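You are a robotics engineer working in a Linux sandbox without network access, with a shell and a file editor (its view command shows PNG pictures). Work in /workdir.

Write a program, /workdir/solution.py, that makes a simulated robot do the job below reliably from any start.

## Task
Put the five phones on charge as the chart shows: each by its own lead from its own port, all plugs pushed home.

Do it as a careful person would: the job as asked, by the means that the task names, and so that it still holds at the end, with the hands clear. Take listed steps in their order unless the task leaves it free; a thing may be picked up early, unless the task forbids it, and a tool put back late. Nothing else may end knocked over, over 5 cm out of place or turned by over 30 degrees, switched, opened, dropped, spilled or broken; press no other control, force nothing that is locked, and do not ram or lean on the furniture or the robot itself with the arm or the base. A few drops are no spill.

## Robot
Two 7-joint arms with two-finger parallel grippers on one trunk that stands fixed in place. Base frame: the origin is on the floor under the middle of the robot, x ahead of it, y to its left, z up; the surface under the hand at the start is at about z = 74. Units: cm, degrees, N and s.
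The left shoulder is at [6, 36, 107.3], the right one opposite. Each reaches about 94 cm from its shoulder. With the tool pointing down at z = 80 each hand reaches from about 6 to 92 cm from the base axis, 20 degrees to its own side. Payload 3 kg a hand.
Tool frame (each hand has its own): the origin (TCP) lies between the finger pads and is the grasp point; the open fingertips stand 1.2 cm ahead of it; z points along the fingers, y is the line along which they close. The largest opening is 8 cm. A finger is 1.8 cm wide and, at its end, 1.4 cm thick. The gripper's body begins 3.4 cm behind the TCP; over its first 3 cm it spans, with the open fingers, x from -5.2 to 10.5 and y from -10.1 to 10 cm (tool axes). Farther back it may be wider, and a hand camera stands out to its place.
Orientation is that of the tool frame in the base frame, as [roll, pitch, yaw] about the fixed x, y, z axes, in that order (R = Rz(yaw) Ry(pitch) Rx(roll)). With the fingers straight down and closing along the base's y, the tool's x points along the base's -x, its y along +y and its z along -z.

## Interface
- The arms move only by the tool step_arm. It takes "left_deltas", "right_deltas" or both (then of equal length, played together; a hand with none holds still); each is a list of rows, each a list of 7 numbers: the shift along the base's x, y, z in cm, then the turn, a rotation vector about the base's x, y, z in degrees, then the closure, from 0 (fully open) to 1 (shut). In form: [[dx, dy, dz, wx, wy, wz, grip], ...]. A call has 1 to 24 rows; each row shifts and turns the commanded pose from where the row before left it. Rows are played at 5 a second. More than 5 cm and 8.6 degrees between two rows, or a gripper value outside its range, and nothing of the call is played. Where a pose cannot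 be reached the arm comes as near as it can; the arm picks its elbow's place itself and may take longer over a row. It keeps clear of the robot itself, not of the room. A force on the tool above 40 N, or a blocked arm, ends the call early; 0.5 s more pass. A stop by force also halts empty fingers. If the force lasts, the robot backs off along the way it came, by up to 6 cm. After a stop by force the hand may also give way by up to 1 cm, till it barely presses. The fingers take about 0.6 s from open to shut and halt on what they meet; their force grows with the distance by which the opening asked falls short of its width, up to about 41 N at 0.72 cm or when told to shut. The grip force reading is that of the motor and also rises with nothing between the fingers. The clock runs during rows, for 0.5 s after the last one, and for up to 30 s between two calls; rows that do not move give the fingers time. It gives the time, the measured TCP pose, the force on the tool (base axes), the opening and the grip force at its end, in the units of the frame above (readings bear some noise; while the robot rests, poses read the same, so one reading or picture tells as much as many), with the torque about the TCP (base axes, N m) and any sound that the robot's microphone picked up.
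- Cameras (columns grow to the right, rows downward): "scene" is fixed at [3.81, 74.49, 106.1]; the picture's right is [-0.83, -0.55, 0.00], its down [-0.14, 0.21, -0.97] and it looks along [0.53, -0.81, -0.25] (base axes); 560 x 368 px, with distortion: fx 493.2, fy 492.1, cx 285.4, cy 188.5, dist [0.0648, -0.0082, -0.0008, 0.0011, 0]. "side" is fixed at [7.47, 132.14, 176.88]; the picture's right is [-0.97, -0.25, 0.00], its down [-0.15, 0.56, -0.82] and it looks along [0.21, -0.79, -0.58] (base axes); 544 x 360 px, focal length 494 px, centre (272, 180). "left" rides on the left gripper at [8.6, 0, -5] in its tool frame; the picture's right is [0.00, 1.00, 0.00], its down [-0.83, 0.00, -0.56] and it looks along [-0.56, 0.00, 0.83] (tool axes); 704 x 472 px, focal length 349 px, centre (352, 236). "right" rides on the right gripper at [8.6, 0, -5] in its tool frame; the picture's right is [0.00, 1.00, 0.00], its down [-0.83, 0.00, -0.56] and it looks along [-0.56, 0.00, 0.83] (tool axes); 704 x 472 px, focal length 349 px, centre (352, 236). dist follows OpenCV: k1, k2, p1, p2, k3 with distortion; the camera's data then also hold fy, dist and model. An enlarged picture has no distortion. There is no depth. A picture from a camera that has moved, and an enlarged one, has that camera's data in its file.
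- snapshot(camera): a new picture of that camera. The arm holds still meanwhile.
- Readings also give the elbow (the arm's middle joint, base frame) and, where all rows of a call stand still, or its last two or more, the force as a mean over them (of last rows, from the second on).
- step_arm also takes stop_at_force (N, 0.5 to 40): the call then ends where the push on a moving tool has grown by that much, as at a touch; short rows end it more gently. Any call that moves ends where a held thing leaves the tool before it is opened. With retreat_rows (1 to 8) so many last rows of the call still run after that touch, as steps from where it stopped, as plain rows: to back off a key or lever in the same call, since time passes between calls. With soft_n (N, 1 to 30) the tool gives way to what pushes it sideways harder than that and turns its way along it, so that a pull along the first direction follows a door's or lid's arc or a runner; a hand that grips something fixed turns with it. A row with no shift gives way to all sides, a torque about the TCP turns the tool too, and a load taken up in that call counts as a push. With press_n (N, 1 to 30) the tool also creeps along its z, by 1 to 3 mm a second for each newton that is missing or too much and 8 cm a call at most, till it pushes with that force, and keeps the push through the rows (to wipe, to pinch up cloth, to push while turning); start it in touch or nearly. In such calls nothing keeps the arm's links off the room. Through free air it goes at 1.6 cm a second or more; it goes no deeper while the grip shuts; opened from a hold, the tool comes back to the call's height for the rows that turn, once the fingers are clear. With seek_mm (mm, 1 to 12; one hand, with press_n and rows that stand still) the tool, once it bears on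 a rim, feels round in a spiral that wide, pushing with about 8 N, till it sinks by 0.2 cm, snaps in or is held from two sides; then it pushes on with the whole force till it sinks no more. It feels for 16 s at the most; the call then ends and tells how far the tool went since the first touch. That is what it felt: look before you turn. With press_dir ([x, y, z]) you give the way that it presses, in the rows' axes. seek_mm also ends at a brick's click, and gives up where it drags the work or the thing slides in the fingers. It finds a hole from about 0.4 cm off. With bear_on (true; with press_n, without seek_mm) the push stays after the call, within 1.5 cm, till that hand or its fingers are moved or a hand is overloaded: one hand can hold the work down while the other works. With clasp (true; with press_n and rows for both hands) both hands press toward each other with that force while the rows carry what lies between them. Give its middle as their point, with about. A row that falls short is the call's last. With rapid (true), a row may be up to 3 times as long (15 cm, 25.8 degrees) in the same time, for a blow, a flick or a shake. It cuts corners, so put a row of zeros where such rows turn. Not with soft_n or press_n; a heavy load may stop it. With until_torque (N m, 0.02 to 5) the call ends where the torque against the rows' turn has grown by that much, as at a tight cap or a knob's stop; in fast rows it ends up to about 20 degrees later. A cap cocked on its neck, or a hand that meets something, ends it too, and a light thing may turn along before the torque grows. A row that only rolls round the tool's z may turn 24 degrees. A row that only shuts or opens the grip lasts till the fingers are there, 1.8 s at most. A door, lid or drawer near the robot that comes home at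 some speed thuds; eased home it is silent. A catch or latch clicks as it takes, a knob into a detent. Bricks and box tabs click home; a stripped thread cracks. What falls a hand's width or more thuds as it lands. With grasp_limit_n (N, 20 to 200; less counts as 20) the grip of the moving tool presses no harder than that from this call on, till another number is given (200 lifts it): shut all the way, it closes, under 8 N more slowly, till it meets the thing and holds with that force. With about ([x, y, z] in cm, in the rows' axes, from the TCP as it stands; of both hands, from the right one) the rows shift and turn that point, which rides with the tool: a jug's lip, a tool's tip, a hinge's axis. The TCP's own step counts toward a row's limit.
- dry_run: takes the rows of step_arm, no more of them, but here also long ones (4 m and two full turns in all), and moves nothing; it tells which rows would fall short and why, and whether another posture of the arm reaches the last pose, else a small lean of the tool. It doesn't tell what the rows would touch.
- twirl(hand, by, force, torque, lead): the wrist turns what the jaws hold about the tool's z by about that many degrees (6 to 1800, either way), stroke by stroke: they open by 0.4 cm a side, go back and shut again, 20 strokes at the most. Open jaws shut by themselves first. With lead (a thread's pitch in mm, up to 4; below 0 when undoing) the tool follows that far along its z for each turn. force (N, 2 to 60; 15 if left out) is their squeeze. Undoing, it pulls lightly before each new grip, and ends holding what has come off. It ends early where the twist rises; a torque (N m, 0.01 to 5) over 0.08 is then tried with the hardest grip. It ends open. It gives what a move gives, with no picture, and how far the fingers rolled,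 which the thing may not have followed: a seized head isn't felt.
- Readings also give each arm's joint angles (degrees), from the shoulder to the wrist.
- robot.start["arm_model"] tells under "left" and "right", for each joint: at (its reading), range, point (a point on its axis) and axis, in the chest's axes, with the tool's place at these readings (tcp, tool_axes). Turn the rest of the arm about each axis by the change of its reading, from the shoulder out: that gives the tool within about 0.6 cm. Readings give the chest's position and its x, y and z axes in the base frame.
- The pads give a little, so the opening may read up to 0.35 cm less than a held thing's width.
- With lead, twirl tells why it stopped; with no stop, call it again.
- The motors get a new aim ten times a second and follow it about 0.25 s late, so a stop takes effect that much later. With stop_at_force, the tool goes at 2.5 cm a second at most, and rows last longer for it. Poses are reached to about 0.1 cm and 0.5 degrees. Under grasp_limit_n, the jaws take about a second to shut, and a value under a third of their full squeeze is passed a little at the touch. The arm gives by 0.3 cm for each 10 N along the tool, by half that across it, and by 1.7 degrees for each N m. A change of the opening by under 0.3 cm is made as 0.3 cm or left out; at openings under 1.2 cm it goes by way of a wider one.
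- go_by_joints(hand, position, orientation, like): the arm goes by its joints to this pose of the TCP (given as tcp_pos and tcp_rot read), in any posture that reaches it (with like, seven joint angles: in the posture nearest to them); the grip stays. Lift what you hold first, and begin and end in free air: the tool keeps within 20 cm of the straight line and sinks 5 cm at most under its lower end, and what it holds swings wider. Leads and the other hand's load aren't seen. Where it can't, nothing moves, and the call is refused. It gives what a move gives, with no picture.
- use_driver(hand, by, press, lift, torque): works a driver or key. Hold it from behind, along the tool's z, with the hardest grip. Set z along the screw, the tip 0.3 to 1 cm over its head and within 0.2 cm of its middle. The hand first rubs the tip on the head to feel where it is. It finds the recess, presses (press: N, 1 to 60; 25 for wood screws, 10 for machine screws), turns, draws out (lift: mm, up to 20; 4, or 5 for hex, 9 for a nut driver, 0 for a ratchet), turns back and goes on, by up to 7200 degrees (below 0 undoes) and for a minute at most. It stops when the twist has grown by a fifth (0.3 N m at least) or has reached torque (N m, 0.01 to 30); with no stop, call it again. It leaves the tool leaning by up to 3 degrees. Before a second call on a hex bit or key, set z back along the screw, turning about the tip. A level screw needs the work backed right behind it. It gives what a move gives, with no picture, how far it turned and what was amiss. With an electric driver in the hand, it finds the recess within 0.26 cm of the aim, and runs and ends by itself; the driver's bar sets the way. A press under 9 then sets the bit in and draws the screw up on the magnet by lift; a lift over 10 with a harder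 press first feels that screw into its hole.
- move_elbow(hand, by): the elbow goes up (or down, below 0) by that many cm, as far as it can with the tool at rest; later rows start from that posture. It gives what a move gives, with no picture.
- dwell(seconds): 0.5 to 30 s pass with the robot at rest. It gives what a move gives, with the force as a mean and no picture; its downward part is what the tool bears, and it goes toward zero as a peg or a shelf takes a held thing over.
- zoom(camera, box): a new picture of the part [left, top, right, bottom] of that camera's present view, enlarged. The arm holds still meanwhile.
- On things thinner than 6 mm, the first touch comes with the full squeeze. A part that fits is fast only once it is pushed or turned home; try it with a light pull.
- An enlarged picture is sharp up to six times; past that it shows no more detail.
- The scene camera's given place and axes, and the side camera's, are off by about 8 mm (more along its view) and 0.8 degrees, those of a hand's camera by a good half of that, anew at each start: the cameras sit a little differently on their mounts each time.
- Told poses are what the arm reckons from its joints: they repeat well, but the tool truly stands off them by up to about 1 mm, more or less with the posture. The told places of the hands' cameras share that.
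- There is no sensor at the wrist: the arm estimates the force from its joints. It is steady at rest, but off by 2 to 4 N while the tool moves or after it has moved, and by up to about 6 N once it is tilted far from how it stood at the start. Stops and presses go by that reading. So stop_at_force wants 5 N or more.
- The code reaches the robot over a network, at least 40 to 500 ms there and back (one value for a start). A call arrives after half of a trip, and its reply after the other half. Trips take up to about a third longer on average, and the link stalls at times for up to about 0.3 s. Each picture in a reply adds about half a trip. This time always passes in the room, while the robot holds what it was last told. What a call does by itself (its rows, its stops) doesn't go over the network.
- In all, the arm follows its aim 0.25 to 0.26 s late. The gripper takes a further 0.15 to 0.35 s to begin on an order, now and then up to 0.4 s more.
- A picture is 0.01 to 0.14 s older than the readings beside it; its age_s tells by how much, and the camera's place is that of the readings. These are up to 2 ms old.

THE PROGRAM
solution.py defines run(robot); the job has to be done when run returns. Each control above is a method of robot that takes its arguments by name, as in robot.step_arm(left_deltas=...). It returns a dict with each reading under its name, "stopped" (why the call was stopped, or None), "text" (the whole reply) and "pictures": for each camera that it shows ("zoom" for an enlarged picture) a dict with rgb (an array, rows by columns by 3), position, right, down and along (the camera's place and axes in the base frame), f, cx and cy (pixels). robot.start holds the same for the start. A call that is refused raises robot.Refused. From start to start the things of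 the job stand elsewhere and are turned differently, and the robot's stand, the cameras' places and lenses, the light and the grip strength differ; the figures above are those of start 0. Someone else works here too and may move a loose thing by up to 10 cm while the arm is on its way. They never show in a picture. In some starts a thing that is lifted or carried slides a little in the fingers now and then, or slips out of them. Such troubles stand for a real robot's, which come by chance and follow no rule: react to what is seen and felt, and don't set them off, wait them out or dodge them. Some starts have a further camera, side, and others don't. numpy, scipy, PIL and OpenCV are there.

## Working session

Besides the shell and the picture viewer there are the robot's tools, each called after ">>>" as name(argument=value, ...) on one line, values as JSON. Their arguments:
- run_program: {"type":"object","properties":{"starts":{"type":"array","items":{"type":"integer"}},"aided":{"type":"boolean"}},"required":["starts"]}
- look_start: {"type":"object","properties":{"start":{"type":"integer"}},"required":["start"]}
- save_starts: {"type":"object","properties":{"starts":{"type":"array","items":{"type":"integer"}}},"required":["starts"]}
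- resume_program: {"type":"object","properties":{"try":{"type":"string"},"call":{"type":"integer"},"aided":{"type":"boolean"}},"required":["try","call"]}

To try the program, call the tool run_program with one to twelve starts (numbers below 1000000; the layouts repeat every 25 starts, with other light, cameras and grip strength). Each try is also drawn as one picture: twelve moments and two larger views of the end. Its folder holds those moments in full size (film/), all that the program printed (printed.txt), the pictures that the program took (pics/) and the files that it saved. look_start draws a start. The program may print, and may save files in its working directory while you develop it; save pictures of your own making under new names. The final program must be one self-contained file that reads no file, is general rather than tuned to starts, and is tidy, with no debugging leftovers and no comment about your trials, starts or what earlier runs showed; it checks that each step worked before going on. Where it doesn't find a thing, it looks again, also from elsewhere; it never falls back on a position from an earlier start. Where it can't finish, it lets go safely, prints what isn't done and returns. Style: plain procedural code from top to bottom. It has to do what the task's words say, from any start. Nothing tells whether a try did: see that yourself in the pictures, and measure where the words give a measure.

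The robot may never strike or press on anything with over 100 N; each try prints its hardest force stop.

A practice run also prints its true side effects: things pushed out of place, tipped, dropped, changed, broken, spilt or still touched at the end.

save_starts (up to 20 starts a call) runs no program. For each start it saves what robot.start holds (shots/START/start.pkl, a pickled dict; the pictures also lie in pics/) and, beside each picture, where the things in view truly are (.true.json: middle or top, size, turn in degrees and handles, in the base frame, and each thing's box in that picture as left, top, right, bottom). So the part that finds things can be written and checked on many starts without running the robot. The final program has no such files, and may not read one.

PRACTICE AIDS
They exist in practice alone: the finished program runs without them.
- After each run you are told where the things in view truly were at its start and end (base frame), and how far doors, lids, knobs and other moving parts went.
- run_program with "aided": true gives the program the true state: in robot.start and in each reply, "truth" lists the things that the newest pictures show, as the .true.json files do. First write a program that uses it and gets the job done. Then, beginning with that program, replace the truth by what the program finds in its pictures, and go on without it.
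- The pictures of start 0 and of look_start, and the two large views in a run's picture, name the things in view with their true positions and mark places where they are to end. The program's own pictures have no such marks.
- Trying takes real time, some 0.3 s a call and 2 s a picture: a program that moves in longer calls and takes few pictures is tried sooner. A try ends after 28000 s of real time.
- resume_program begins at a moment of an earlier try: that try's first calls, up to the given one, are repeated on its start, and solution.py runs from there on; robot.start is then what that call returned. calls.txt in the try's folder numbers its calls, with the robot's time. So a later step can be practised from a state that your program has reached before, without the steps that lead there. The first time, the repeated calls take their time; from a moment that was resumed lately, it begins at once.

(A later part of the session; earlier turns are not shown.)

```bash
cd /workdir && cat runs/012_start59/log.txt | cut -c1-220
```

```text
[21 21] survey None {'left': array([-0.02,  0.08,  0.96,  0.  ]), 'right': array([-0.33,  0.11, -0.33, -0.  ])} [('blue', 'teal'), ('pink', 'yellow'), ('white', 'red'), ('orange', 'grey'), ('green', 'purple')]
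[21 21]   front 66.33228591784922 8.373249914794926 37.50000000000054
[21 21]    {'red': ((66.51), (38.47)), 'teal': ((66.54), (29.92)), 'yellow': ((66.33), (-4.83)), 'purple': ((66.3), (-13.34)), 'grey': ((66.16), (-21.72))} [66.35 19.77 66.35  5.37]
[24 24] overview seated 0 b(-15,-21,-96,1.8) p(-10,23,90,1.6) w(-19,-36,-84,1.4) p(-11,-29,-90,1.4) b(-8,31,85,1.4) g(-12,33,78,1.6) w(-22,17,94,1.2) o(-17,-28,-93,1.4) o(-17,24,83,1.6) g(-23,-18,-95,1.4)
[24 24] TURN ('green', 'flat') left try 1
[32 38]    lower [-11.84  32.69   1.3   78.     0.     0.  ] left -0.03
[33 39]    width 1.51
[36 45]    ends -1.02 1.48 len 2.50 mid 0.23 drop+top 0.37 [(array([ 0.15, -0.04, -0.85]), 90)]
[36 45]    socket [0.   0.02 0.16] 3.1
[38 49]    push 26 True [ 1.75 -0.06 -0.07] 1.51
[43 55] overview seated 1 b(-14,-21,-94,1.6) w(-19,-36,-84,1.4) p(-10,23,87,1.6) p(-11,-29,-92,1.4) b(-8,31,86,1.4) w(-22,17,94,1.2) o(-17,-28,-92,1.2) g(-23,-18,-105,1.4) o(-17,24,82,1.6)
[43 55] TURN ('orange', 'flat') left try 1
[51 68]    lower [-16.72  24.09   1.3   81.     0.     0.  ] left 0.06
[52 69]    width 1.48
[55 74]    ends -0.98 1.56 len 2.54 mid 0.29 drop+top 0.46 [(array([ 0.56, -0.06, -1.15]), 96)]
[55 74]    socket [0.   0.04 0.13] 2.8
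[57 79]    push 26 False [ 1.52 -0.05 -0.22] 1.51
[59 82]    push 33 False [ 0.36 -0.01 -0.12] 1.51
[62 88]    push 26 False [ 1.59  0.08 -0.13] 1.51
[64 92]    push 33 False [ 0.33 -0.09 -0.43] 1.51
[67 98]    push 26 False [ 1.98  0.02 -0.01] 1.51
[69 101]    push 33 False [0.01 0.03 0.02] 1.51
[72 108]    push 26 False [ 1.99 -0.01 -0.01] 1.51
[74 110]    push 33 False [-0.03  0.03 -0.07] 1.51
[77 117]    push 26 False [ 1.97 -0.04  0.01] 1.51
[79 120]    push 33 False [ 0.    0.05 -0.08] 1.51
[82 126]    push 26 False [ 1.99 -0.05  0.03] 1.51
[84 129]    push 33 False [ 0.    0.02 -0.06] 1.51
[87 135]    push 26 False [ 1.98 -0.06 -0.06] 1.51
[89 138]    push 33 False [-0.02  0.05 -0.06] 1.51
[90 139]    LAY [-14.83  14.     0.6 ] 45 0
[98 150] overview seated 1 b(-15,-21,-96,1.6) w(-19,-36,-85,1.4) p(-10,23,88,1.6) p(-11,-29,-90,1.4) b(-8,31,85,1.4) o(-15,14,35,1.6) o(-16,-31,-79,1.4) w(-22,17,90,1.2) g(-23,-19,-103,1.4)
[98 150] TURN ('orange', 'flat') left try 2
[106 163]    lower [-15.06  13.68   1.3   37.     0.     0.  ] left 0.00
[107 164]    width 1.51
[110 168]    ends -1.14 2.12 len 3.26 mid 0.49 drop+top 0.40 [(array([ 0.1 , -0.1 , -0.67]), 99)]
[110 168]    socket [0.   0.04 0.13] 2.7
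[112 173]    push 26 False [ 1.   -0.05 -0.46] 1.51
[114 176]    push 33 False [ 0.84 -0.02 -0.56] 1.51
[117 183]    push 26 False [ 1.91 -0.1  -0.43] 1.51
[119 186]    push 33 False [-0.01  0.03 -0.15] 1.51
[122 192]    push 26 False [ 1.92 -0.04 -0.15] 1.51
[124 195]    push 33 False [ 0.01  0.   -0.03] 1.51
[127 201]    push 26 False [ 1.94  0.   -0.01] 1.51
[129 204]    push 33 False [ 0.01  0.03 -0.09] 1.51
[132 210]    push 26 False [ 1.97  0.   -0.1 ] 1.51
[134 211]       STOPPED stopped in row 8 (left hand): the force on the tool passed its limit at 42 N (the readings are from after the stop); the commanded
[134 213]    push 33 False [ 0.    0.06 -0.1 ] 1.51
[137 220]    push 26 False [ 1.98 -0.04 -0.06] 1.51
[139 223]    push 33 False [ 0.01  0.06 -0.11] 1.51
[142 229]    push 26 False [ 1.96 -0.05  0.01] 1.51
[144 232]    push 33 False [-0.01  0.05 -0.07] 1.51
[145 233]    LAY [-16.83   0.     0.6 ] 0 0
[153 244] overview seated 1 b(-15,-21,-96,1.6) w(-19,-36,-86,1.4) p(-10,23,88,1.6) p(-11,-29,-90,1.4) b(-8,31,85,1.4) o(-16,-31,-79,1.4) w(-22,17,90,1.2) o(-18,-0,-16,1.8) g(-23,-19,-102,1.4)
[153 244] TURN ('orange', 'flat') left try 3
[161 259]    lower [-17.53  -0.39   1.3  -12.     0.     0.  ] left 0.04
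[162 260]    width 1.51
[165 264]    ends -1.14 2.02 len 3.16 mid 0.44 drop+top 0.45 [(array([ 0.1 , -0.03, -0.76]), 98)]
[165 264]    socket [0.   0.02 0.17] 2.2
[167 269]    push 26 False [ 1.2  -0.13 -0.59] 1.51
[169 272]    push 33 False [ 0.62  0.07 -0.32] 1.51
[172 279]    push 26 False [ 1.94 -0.08 -0.33] 1.51
[174 282]    push 33 False [ 0.    0.01 -0.07] 1.51
[177 288]    push 26 False [ 1.95  0.   -0.02] 1.51
[179 291]    push 33 False [ 0.02  0.04 -0.12] 1.51
[182 297]    push 26 False [ 1.96 -0.01 -0.08] 1.51
[184 300]    push 33 False [ 0.01  0.03 -0.03] 1.51
[187 306]    push 26 False [ 1.97 -0.09 -0.04] 1.51
[189 309]    push 33 False [ 0.    0.03 -0.1 ] 1.51
[192 315]    push 26 False [ 1.98 -0.04 -0.12] 1.51
[194 318]    push 33 False [0.   0.07 0.04] 1.51
[197 325]    push 26 False [1.96 0.07 0.01] 1.51
[199 327]    push 33 False [ 0.01 -0.05 -0.05] 1.51
[200 329]    LAY [-14.33  15.     0.6 ] 46 0
[208 340] overview seated 1 b(-15,-21,-95,1.6) w(-19,-36,-86,1.4) p(-11,-29,-90,1.4) b(-8,31,86,1.4) o(-16,-31,-74,1.4) p(-10,23,90,1.6) w(-22,17,90,1.2) o(-14,14,10,1.4) g(-23,-19,-98,1.2)
[208 340] TURN ('pink', 'flat') left try 1
[216 355]    lower [-10.45  23.13   1.3   88.     0.     0.  ] left 0.22
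[217 356]    width 1.48
[220 361]    ends -0.44 1.60 len 2.04 mid 0.58 drop+top 0.64 [(array([ 0.19,  0.  , -1.07]), 91)]
[220 361]    socket [0.   0.03 0.13] 3.4
[222 366]    push 26 True [ 1.65 -0.02 -0.07] 1.48
[227 371] overview seated 2 b(-15,-21,-96,1.6) w(-19,-36,-86,1.4) p(-11,-35,-103,1.4) b(-8,31,86,1.4) o(-16,-31,-75,1.4) w(-22,17,90,1.2) o(-14,14,10,1.4) g(-23,-19,-98,1.2)
[227 371] TURN ('orange', 'flat') left try 4
[235 383]    lower [-13.82  13.74   1.3   13.     0.     0.  ] left 0.02
[236 384]    width 1.48
[239 388]    ends -1.20 0.96 len 2.16 mid -0.12 drop+top 0.45 [(array([-0.14, -0.09, -0.15]), 114)]
[239 388]    socket [ 0.   -0.28 -0.02] 1.4
[241 393]    push 26 False [ 1.3  -0.06 -0.15] 0.86
[241 393]    LAY [-14.83  14.     0.6 ] 45 0
[249 405] overview seated 2 b(-15,-21,-95,1.6) w(-19,-36,-86,1.4) p(-11,-35,-103,1.4) b(-8,31,86,1.4) w(-22,17,90,1.2) o(-16,-31,-76,1.4) o(-16,14,58,1.6) g(-23,-19,-97,1.2)
[249 405] TURN ('orange', 'flat') left try 5
[257 419]    lower [-15.39  14.34   1.3   62.     0.     0.  ] left -0.09
[258 421]    width 1.51
[261 425]    ends -1.08 0.96 len 2.04 mid -0.06 drop+top 0.31 [(array([-0.03, -0.08, -0.22]), 109)]
[261 425]    socket [ 0.    0.32 -0.24] 1.6
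[263 430]    push 26 False [ 1.87 -0.13 -0.76] 1.55
[265 433]    push 33 False [ 0.02 -0.01 -0.13] 1.55
[268 439]    push 26 False [ 1.94 -0.04 -0.12] 1.55
[270 442]    push 33 False [0.01 0.05 0.02] 1.55
[273 448]    push 26 False [ 1.95 -0.01 -0.03] 1.55
[275 451]    push 33 False [ 0.03  0.01 -0.17] 1.55
[278 457]    push 26 False [ 1.95 -0.05 -0.06] 1.55
[280 460]    push 33 False [ 0.01  0.05 -0.08] 1.55
[283 466]    push 26 False [ 1.93 -0.04 -0.05] 1.55
[285 469]    push 33 False [ 0.05  0.06 -0.08] 1.55
[288 475]    push 26 False [ 2.01 -0.02 -0.13] 1.55
[290 476]       STOPPED stopped in row 4 (left hand): the force on the tool passed its limit at 44 N (the readings are from after the stop); the commanded
[290 478]    push 33 False [-0.04  0.03 -0.15] 1.55
[293 484]    push 26 False [ 1.97  0.02 -0.07] 1.55
[295 486]    push 33 False [-0.01 -0.02  0.09] 1.55
[296 488]    LAY [-14.33  14.     0.6 ] 44 0
[304 500] overview seated 2 b(-15,-21,-95,1.6) w(-19,-36,-86,1.4) p(-11,-35,-104,1.4) b(-8,31,86,1.4) o(-16,-31,-72,1.4) w(-22,17,90,1.2) g(-23,-19,-90,1.4) o(-15,14,72,1.4)
[304 500] TURN ('blue', 'oval') left try 1
[311 514]    lower [-8.16 30.98  1.3  86.    0.    0.  ] left -0.05
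[312 515]    width 1.19
[315 520]    ends -0.52 1.56 len 2.08 mid 0.52 drop+top 0.46 [(array([ 0.16, -0.03, -0.89]), 90)]
[315 520]    socket [0.   0.07 0.01] 4.0
[317 524]    push 26 True [ 1.68  0.03 -0.13] 1.19
[322 530] overview seated 3 b(-15,-22,-98,1.8) w(-19,-36,-87,1.4) p(-11,-35,-104,1.4) w(-22,17,90,1.2) o(-16,-31,-72,1.4) g(-23,-19,-90,1.2) o(-15,14,70,1.4)
[322 530] TURN ('white', 'oval') left try 1
[330 544]    lower [-22.06  17.08   1.3   90.     0.     0.  ] left 0.07
[331 546]    width 1.19
[334 550]    ends -0.56 1.16 len 1.72 mid 0.30 drop+top 0.56 [(array([-0.49, -0.1 , -1.04]), 95)]
[334 550]    socket [ 0.   -0.07  0.05] 3.9
[336 555]    push 26 True [ 1.7   0.01 -0.11] 1.19
[341 561] overview seated 4 b(-15,-22,-98,1.8) w(-22,-14,-96,1.4) p(-11,-35,-104,1.4) o(-16,-31,-79,1.4) o(-14,16,77,1.4) g(-23,-19,-90,1.4)
[341 561] TURN ('orange', 'flat') left try 6
[349 576]    lower [-14.34  16.34   1.3   79.     0.     0.  ] left 0.26
[350 577]    width 0.83
[350 577]    LAY [-18.33  19.     0.6 ] 61 -24
[356 587]       ELBOW left [23.41, 49.9, 131.21] [56.98, 30.29, 101.82]
[358 590] overview seated 4 b(-15,-22,-96,1.6) p(-11,-35,-104,1.4) w(-22,-14,-95,1.4) g(-23,-19,-90,1.4) o(-17,-30,-78,1.0) o(-17,19,97,1.0)
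[358 590] TURN ('orange', 'flat') right try 7
[359 590]       ELBOW left [6.5, 56.1, 133.0] [50.05, 36.97, 106.0]
[360 594]       ELBOW left [6.5, 56.1, 133.0] [50.01, 36.97, 106.01]
[362 595]       ELBOW left [6.5, 56.1, 133.0] [50.05, 36.97, 106.0]
[363 597]       ELBOW left [6.51, 56.21, 133.01] [50.03, 36.99, 106.0]
[364 598]       ELBOW left [6.49, 56.1, 133.02] [50.04, 36.99, 106.0]
[365 599]       ELBOW left [6.51, 56.2, 133.01] [50.05, 36.99, 106.0]
[365 601]    lower [-16.86 -29.57   1.3  -79.     0.     0.  ] left -0.07
[366 601]       ELBOW left [6.51, 56.2, 133.01] [50.04, 36.99, 106.0]
[366 602]    width 0.72
[366 602]    LAY [-16.83 -29.5    0.6 ] -68 -24
[367 602]       ELBOW left [6.51, 56.2, 133.01] [50.04, 36.99, 106.0]
[368 605]       ELBOW left [6.5, 56.1, 133.01] [50.01, 36.98, 106.02]
[369 606]       ELBOW left [6.51, 56.19, 132.99] [50.04, 36.99, 106.0]
[370 608]       ELBOW left [6.51, 56.19, 132.99] [50.04, 36.99, 106.0]
[371 610]       ELBOW left [6.5, 56.1, 133.02] [50.05, 36.96, 105.99]
[372 612]       ELBOW left [23.01, 48.6, 132.2] [57.04, 30.35, 101.87]
[374 615] overview seated 4 b(-15,-22,-96,1.6) w(-22,-14,-95,1.4) p(-11,-35,-105,1.4) o(-17,-30,-65,0.8) o(-18,19,104,1.0)
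[374 615] TURN ('blue', 'flat') left try 1
[375 615]       ELBOW left [23.0, 48.47, 132.21] [57.0, 30.3, 101.84]
[382 628]    lower [-14.5  -21.38   1.3  -97.     0.     0.  ] left 0.07
[383 630]    width 1.48
[384 630]       ELBOW left [31.8, 46.8, 124.2] [62.17, 19.73, 80.77]
[385 634]       ELBOW left [33.0, 46.29, 122.39] [62.97, 19.73, 78.14]
[386 635]    ends -0.54 1.66 len 2.20 mid 0.56 drop+top 0.47 [(array([ 0.43, -0.03, -0.94]), 91)]
[386 635]    socket [0.   0.01 0.13] 3.4
[387 635]       ELBOW left [33.21, 46.19, 122.21] [63.56, 19.8, 78.17]
[388 639]    push 26 True [ 1.6  -0.07 -0.14] 1.48
[390 641]       ELBOW left [29.4, 46.21, 127.61] [65.02, 19.81, 90.08]
[391 643]       ELBOW left [23.01, 49.19, 131.88] [57.02, 30.38, 101.88]
[393 644] overview seated 5 w(-22,-13,-96,1.4) p(-11,-35,-106,1.4) o(-17,-30,-65,0.8) o(-18,19,104,1.0)
[393 644] TURN ('orange', 'flat') right try 8
[394 644]       ELBOW left [6.49, 55.59, 133.49] [50.01, 36.94, 105.99]
[395 648]       ELBOW left [6.51, 55.48, 133.49] [50.0, 36.95, 105.99]
[397 649]       ELBOW left [6.51, 55.48, 133.49] [50.03, 36.89, 105.99]
[398 651]       ELBOW left [6.5, 55.59, 133.5] [49.99, 36.95, 105.99]
[399 652]       ELBOW left [6.5, 55.59, 133.5] [50.02, 36.95, 105.99]
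[400 653]       ELBOW left [6.5, 55.59, 133.5] [50.02, 36.95, 105.98]
[400 655]    lower [-17.14 -29.83   1.3  -64.     0.     0.  ] left 0.00
[401 655]       ELBOW left [6.5, 55.59, 133.5] [50.02, 36.94, 105.99]
[401 656]    width 0.72
[401 656]    LAY [-16.83 -29.5    0.6 ] -68 24
[402 656]       ELBOW left [6.5, 55.59, 133.5] [50.02, 36.94, 105.99]
[403 658]       ELBOW left [6.51, 55.59, 133.4] [50.01, 36.93, 105.99]
[404 660]       ELBOW left [6.51, 55.59, 133.4] [50.01, 36.94, 105.99]
[405 662]       ELBOW left [6.51, 55.59, 133.4] [50.02, 36.94, 105.99]
[406 663]       ELBOW left [6.51, 55.59, 133.4] [50.03, 36.92, 105.98]
[407 665]       ELBOW left [23.0, 48.6, 132.2] [57.03, 30.37, 101.85]
[409 668] overview seated 5 w(-22,-13,-96,1.4) p(-11,-35,-105,1.4) g(-23,-19,-90,1.2) o(-17,-30,-66,1.0) o(-18,19,105,1.0)
[409 668] TURN ('white', 'flat') left try 1
[410 668]       ELBOW left [23.0, 48.6, 132.2] [57.06, 30.39, 101.81]
[417 682]    lower [-21.35 -12.67   1.3  -95.     0.     0.  ] left 0.27
[418 683]    width 1.48
[421 688]    ends -0.48 1.64 len 2.12 mid 0.58 drop+top 0.72 [(array([ 0.27, -0.01, -1.15]), 90)]
[421 688]    socket [0.   0.03 0.13] 3.3
[423 693]    push 26 True [ 1.95 -0.08 -0.16] 1.48
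[426 696]       ELBOW left [22.67, 47.8, 132.79] [56.94, 30.33, 101.93]
[428 698] overview seated 6 p(-11,-35,-106,1.4) g(-23,-19,-90,1.4) o(-16,-30,-63,1.0)
[428 698] TURN ('orange', 'flat') right try 9
[429 698]       ELBOW left [6.09, 54.2, 134.41] [50.08, 37.0, 105.91]
[430 702]       ELBOW left [6.09, 54.2, 134.41] [50.08, 37.01, 105.91]
[432 704]       ELBOW left [6.09, 54.2, 134.41] [50.07, 36.99, 105.92]
[433 705]       ELBOW left [6.09, 54.2, 134.41] [50.06, 37.0, 105.91]
[434 706]       ELBOW left [6.09, 54.2, 134.41] [50.08, 37.0, 105.91]
[435 708]       ELBOW left [6.09, 54.2, 134.41] [50.09, 37.0, 105.9]
[435 709]    lower [-16.3  -29.35   1.3  -64.     0.     0.  ] left -0.07
[436 709]       ELBOW left [6.09, 54.2, 134.41] [50.07, 37.01, 105.91]
[436 710]    width 0.72
[436 710]    LAY [-15.83 -29.     0.6 ] -66 -24
[437 710]       ELBOW left [6.09, 54.2, 134.41] [50.07, 37.0, 105.91]
[438 712]       ELBOW left [6.09, 54.2, 134.41] [50.06, 37.0, 105.92]
[439 714]       ELBOW left [6.09, 54.2, 134.41] [50.08, 37.0, 105.91]
[440 716]       ELBOW left [6.09, 54.2, 134.41] [50.08, 37.0, 105.91]
[441 717]       ELBOW left [6.2, 54.19, 134.39] [50.11, 37.0, 105.89]
[442 719]       ELBOW left [22.6, 47.11, 133.1] [57.0, 30.34, 101.88]
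[444 722] overview seated 6 p(-11,-35,-104,1.4) g(-23,-19,-87,1.4) o(-16,-30,-65,1.0) o(-19,20,105,1.0)
[444 722] TURN ('pink', 'oval') right try 1
[445 722]       ELBOW left [7.4, 51.8, 135.79] [50.0, 32.4, 105.95]
[446 727]       ELBOW left [7.29, 51.9, 135.78] [49.94, 32.41, 106.0]
[448 728]       ELBOW left [7.29, 51.9, 135.78] [49.96, 32.36, 106.0]
[449 730]       ELBOW left [7.29, 51.9, 135.78] [49.95, 32.39, 106.0]
[450 730]       ELBOW left [7.29, 51.9, 135.78] [49.96, 32.39, 105.99]
[451 732]       ELBOW left [7.29, 51.9, 135.78] [49.97, 32.39, 105.98]
[451 733]    lower [ -11.14  -34.4     1.3  -105.      0.      0.  ] left -0.04
[452 733]       ELBOW left [7.29, 51.9, 135.78] [49.96, 32.38, 105.99]
[452 735]    width 1.19
[453 735]       ELBOW left [7.29, 51.9, 135.78] [49.94, 32.4, 105.99]
[454 739]       ELBOW left [7.29, 51.9, 135.78] [49.94, 32.38, 106.0]
[455 740]    ends -0.66 1.66 len 2.32 mid 0.50 drop+top 0.46 [(array([ 0.41,  0.09, -0.81]), 91)]
[455 740]    socket [ 0.   -0.04 -0.02] 3.4
[456 740]       ELBOW left [7.29, 51.9, 135.78] [49.96, 32.39, 105.99]
[457 741]       ELBOW left [7.29, 51.9, 135.78] [49.9, 32.38, 106.02]
[457 744]    push 26 True [ 1.87 -0.03 -0.21] 1.22
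[458 744]       ELBOW left [7.29, 51.9, 135.78] [49.96, 32.38, 105.99]
[459 747]       ELBOW left [7.29, 51.9, 135.78] [49.98, 32.38, 105.98]
[462 750] overview seated 7 g(-23,-19,-90,1.4) o(-16,-30,-67,1.0) o(-19,20,106,1.0)
[462 750] TURN ('green', 'oval') right try 1
[469 763]    lower [-22.56 -18.48   1.3  -87.     0.     0.  ] left 0.24
[470 765]    width 1.19
[473 770]    ends -0.68 1.68 len 2.36 mid 0.50 drop+top 0.75 [(array([ 0.37,  0.01, -1.18]), 90)]
[473 770]    socket [0.   0.02 0.02] 3.3
[475 774]    push 26 True [ 1.92  0.04 -0.29] 1.19
[480 780] overview seated 8 o(-19,20,123,1.4) o(-15,-31,-90,1.4)
[480 780] TURN ('orange', 'oval') left try 1
[488 794]    lower [-18.82  20.28   1.3  123.     0.     0.  ] left 0.30
[489 795]    width 1.48
[492 801]    ends -0.96 2.78 len 3.74 mid 0.91 drop+top 0.71 [(array([-0.21, -0.09, -0.46]), 107)]
[492 801]    socket [ 0.   -0.25 -0.04] 1.3
[494 805]    push 26 False [ 1.35 -0.11 -0.15] 0.86
[494 805]    LAY [-12.83  10.5    0.6 ] 33 0
[502 817] overview seated 8 o(-15,-31,-95,1.2) o(-13,13,58,1.6)
[502 817] TURN ('orange', 'oval') right try 2
[509 828]    lower [-15.25 -30.78   1.3  -96.     0.     0.  ] left 0.00
[510 829]    width 1.19
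[513 834]    ends -0.70 1.62 len 2.32 mid 0.46 drop+top 0.50 [(array([ 0.35,  0.12, -0.87]), 90)]
[513 834]    socket [0.   0.08 0.14] 2.7
[515 839]    push 26 True [ 1.78 -0.07 -0.15] 1.19
[520 844] overview seated 9 o(-14,15,90,1.6)
```

```bash
cd /workdir && cat src/a_head.py src/b_motion.py
```

```text
"""Puts five phones on charge as the chart shows. Units: cm, degrees, N; base frame."""
from collections import Counter
from types import SimpleNamespace

import cv2
import numpy as np
from scipy.ndimage import distance_transform_edt, median_filter
from scipy.optimize import linear_sum_assignment
from scipy.spatial.transform import Rotation

HANDS = ("left", "right")
SIDE = {"left": 1, "right": -1}
UP = np.array([0.0, 0.0, 1.0])

# The robot's hand, in its tool frame.
CAMERA_AT = np.array([8.6, 0.0, -5.0])
CAMERA_AXES = np.array([[0.0, 1.0, 0.0], [-0.829, 0.0, -0.559], [-0.559, 0.0, 0.829]])
AXES = ("right", "down", "along")
TIP = 1.2
FULL_OPENING = 8.0
FINGER = ((0.0, 1.43), (1.8, 1.6), (2.5, 2.1), (3.5, 2.6), (4.6, 2.6))
SHOULDER, REACH = (6.0, 36.0), 80.0
PAD_DEPTH, PAD_EDGE_DEPTH, PAD_EDGE_DROP = 10.12, 9.6, 3.18

# The things of the job.
TABLE = 74.0
SOCKET_Z = TABLE + 3.2
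PHONE_TOP = TABLE + 3.9
CHARGER_TOP = TABLE + 5.4
PORT_PITCH = 3.6
CABLE = 0.38
BODY = 2.4
PLUG_SCORE = 1.7
PLUGS = {"flat": dict(width=1.6, height=0.9, nose=0.9, held=1.485, hole=(1.34, 0.58), rim=0.06),
         "oval": dict(width=1.3, height=0.8, nose=0.7, held=1.19, hole=(0.98, 0.40), rim=0.06)}

# The way of working.
GRIP_BACK = 0.2
CARRY_Z = TABLE + 6.8
HOOK_PITCH = 22.0
TRIES = 9
PROBES = ((0, 0.02), (0, 0.18), (0, -0.14), (0.15, 0.02), (-0.15, 0.02), (0, 0.34), (0, -0.3))

# Colours as (lightness, red against green, blue against yellow), in log ratios to the table top.
LEAD_TONES = {"blue": (0.04, -0.26, 0.60), "pink": (0.18, 0.28, 0.11), "white": (0.38, -0.04, 0.12),
              "orange": (-0.23, 0.55, -0.95), "green": (-0.09, -0.58, 0.23)}
PHONE_TONES = {"red": (-0.7, 0.99, -0.53), "teal": (-0.55, -0.95, 0.59), "yellow": (-0.35, 0.14, -1.31),
               "purple": (-0.55, 0.30, 0.67), "grey": (-0.13, -0.06, 0.17)}


# ---------------------------------------------------------------- geometry

def heading(yaw):
    return np.array([np.cos(np.radians(yaw)), np.sin(np.radians(yaw)), 0.0])


def bearing(vector):
    return float(np.degrees(np.arctan2(vector[1], vector[0])))


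def wrap(angle):
    return (angle + 180.0) % 360.0 - 180.0


def turned(yaw=0.0, pitch=0.0, roll=0.0):
    """Rotation of a thing whose x points along yaw and rises by pitch."""
    return Rotation.from_euler("xyz", [roll, -pitch, yaw], degrees=True)


def hand_turn(yaw=0.0, pitch=0.0, roll=0.0):
    """Tool rotation with the fingers down and the camera looking along yaw, turned as in turned()."""
    return turned(yaw, pitch, roll) * Rotation.from_euler("xyz", [180, 0, 180], degrees=True)


def pose_at(place, yaw=0.0, pitch=0.0, roll=0.0):
    """A pose, of a hand or of a plug: [x, y, z, yaw, pitch, roll]."""
    return np.array([*place, yaw, pitch, roll], float)


def raised(pose, z):
    return np.array([pose[0], pose[1], z, *pose[3:]])


def camera_over(place, pitch=-34.0):
    """Hand pose that puts its camera at place; by default the camera looks straight down."""
    return pose_at(np.asarray(place, float) - hand_turn(0.0, pitch).apply(CAMERA_AT), 0.0, pitch)


def project(pic, points):
    offset = np.asarray(points, float) - pic["position"]
    depth = np.maximum(offset @ pic["along"], 1e-3)
    return np.stack([pic["cx"] + pic["f"] * (offset @ pic["right"]) / depth,
                     pic["cy"] + pic["f"] * (offset @ pic["down"]) / depth], -1)


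def sample(image, pixels):
    """Image values at the given [column, row] places; nan outside the picture."""
    flat = np.asarray(pixels, np.float32).reshape(-1, 2)
    rows = np.zeros((-(-len(flat) // 1024) * 1024, 2), np.float32)
    rows[:len(flat)] = flat
    values = cv2.remap(image.astype(np.float32), rows.reshape(-1, 1024, 2), None, cv2.INTER_LINEAR,
                       borderMode=cv2.BORDER_CONSTANT, borderValue=(np.nan,) * 4)
    return values.reshape(len(rows), -1)[:len(flat)].reshape(np.shape(pixels)[:-1] + image.shape[2:])


def grid_points(xs, ys, z):
    x, y = np.meshgrid(xs, ys, indexing="ij")
    return np.dstack([x, y, np.full_like(x, z)])


def tones(rgb, table_rgb):
    ratio = np.log((np.asarray(rgb, np.float32) + 4) / (np.asarray(table_rgb, np.float32) + 4))
    red, green, blue = ratio[..., 0], ratio[..., 1], ratio[..., 2]
    return np.stack([(red + green + blue) / 3, red - green, blue - (red + green) / 2], -1)


def ramp(value, low, high):
    return np.clip((value - low) / (high - low), 0.0, 1.0)


def hue_share(tone, wanted, spread=22.0):
    """How much of the wanted colour a pixel holds: 0 for the table or another hue, 1 for all of it."""
    strength = np.hypot(tone[..., 1], tone[..., 2]) / np.hypot(wanted[1], wanted[2])
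    off = wrap(np.degrees(np.arctan2(tone[..., 2], tone[..., 1]) - np.arctan2(wanted[2], wanted[1])))
    return np.nan_to_num(np.minimum(strength, 1.0) * ramp(np.abs(off), spread + 6, spread - 6))


def table_colour(pic, near, far):
    """Colour of the table top between two values of x, below the camera."""
    strip = grid_points(np.linspace(near, far, 30), pic["position"][1] + np.linspace(-14, 14, 60), TABLE)
    return np.nanmedian(sample(pic["rgb"], project(pic, strip)).reshape(-1, 3), axis=0)


# ---------------------------------------------------------------- moving and looking

def hand_pose(job, hand):
    turn = Rotation.from_euler("xyz", job.reading[hand + "_tcp_rot"], degrees=True) * hand_turn().inv()
    roll, drop, yaw = turn.as_euler("xyz", degrees=True)
    return pose_at(job.reading[hand + "_tcp_pos"], yaw, -drop, roll)


def rows_through(job, hand, goals, pace, swing):
    """Rows that take a hand through the goal poses, at most pace cm and swing degrees each."""
    rows, start = [], hand_pose(job, hand)
    for goal in goals:
        count = max(np.linalg.norm(goal[:3] - start[:3]) / pace, np.abs(goal[3:] - start[3:]).sum() / swing, 1)
        way = np.linspace(start, goal, int(np.ceil(count)) + 1)
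        for a, b in zip(way, way[1:]):
            turn = (hand_turn(*b[3:]) * hand_turn(*a[3:]).inv()).as_rotvec(degrees=True)
            rows.append([float(value) for value in (*(b[:3] - a[:3]), *turn, job.closure[hand])])
        start = goal
    return rows


def still_row(job, hand):
    return [0.0] * 6 + [float(job.closure[hand])]


def play(job, rows, **options):
    """Plays the hands' rows together; True unless a call was stopped."""
    count = max(map(len, rows.values()))
    rows = {hand: own + [still_row(job, hand)] * (count - len(own)) for hand, own in rows.items()}
    for first in range(0, count, 24):
        job.reading = job.robot.step_arm(**{hand + "_deltas": own[first:first + 24] for hand, own in rows.items()},
                                         **options)
        if job.reading["stopped"]:
            return False
    return True


def move(job, hand, *goals, pace=4.5, **options):
    """Moves a hand through the goal poses; True if it stands at the last one."""
    if not play(job, {hand: rows_through(job, hand, goals, pace, 8.4)}, **options):
        return False
    miss = hand_pose(job, hand) - goals[-1]
    return np.linalg.norm(miss[:3]) < 0.5 and np.abs(miss[3:]).max() < 3.0


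def move_both(job, goals):
    return play(job, {hand: rows_through(job, hand, goals[hand], 4.5, 8.4) for hand in goals})


def reaches(job, hand, *goals):
    rows = rows_through(job, hand, goals, 200.0, 90.0)
    return "fall short" not in job.robot.dry_run(**{hand + "_deltas": rows})["text"]


def set_opening(job, hand, opening):
    """Opens or shuts the fingers where they are; gives the opening that they come to."""
    job.closure[hand] = 1.0 - opening / FULL_OPENING
    play(job, {hand: [still_row(job, hand)]})
    return job.reading[hand + "_gripper_width"]


def picture(job, hand, around=None, size=None):
    """A picture of a hand's camera with its mount error taken out; enlarged to size cm about a point if given."""
    if around is None:
        pic = dict(job.robot.snapshot(camera=hand)["pictures"][hand])
    else:
        pose, lens = hand_pose(job, hand), job.lens[hand]
        turn = hand_turn(*pose[3:])
        view = dict(lens, position=pose[:3] + turn.apply(CAMERA_AT), **dict(zip(AXES, turn.apply(CAMERA_AXES))))
        view = corrected(view, job.mount[hand])
        depth = (around - view["position"]) @ view["along"]
        half = np.minimum(np.array([0.75, 0.5]) * size * lens["f"] / depth, lens["size"] / 2)
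        middle = np.clip(project(view, around), half, lens["size"] - half)
        box = [int(round(value)) for value in (*(middle - half), *(middle + half))]
        pic = dict(job.robot.zoom(camera=hand, box=box)["pictures"]["zoom"])
    pic["table"] = job.table[hand]
    return corrected(pic, job.mount[hand])


def corrected(pic, error):
    right, down, along = (np.asarray(pic[axis], float) for axis in AXES)
    return dict(pic, position=pic["position"] + error[0] * right + error[1] * down + error[2] * along,
                right=right + error[3] * down, down=down - error[3] * right, along=along)


def pad_pictures(job, hand):
    """Enlarged pictures of a hand's two open pads."""
    f, cx, cy = (job.lens[hand][key] for key in ("f", "cx", "cy"))
    boxes = [[cx + middle * f - 0.26 * f, cy + 0.24 * f, cx + middle * f + 0.26 * f, cy + 0.59 * f]
             for middle in (-0.42, 0.42)]
    return [job.robot.zoom(camera=hand, box=[int(value) for value in box])["pictures"]["zoom"] for box in boxes]
```

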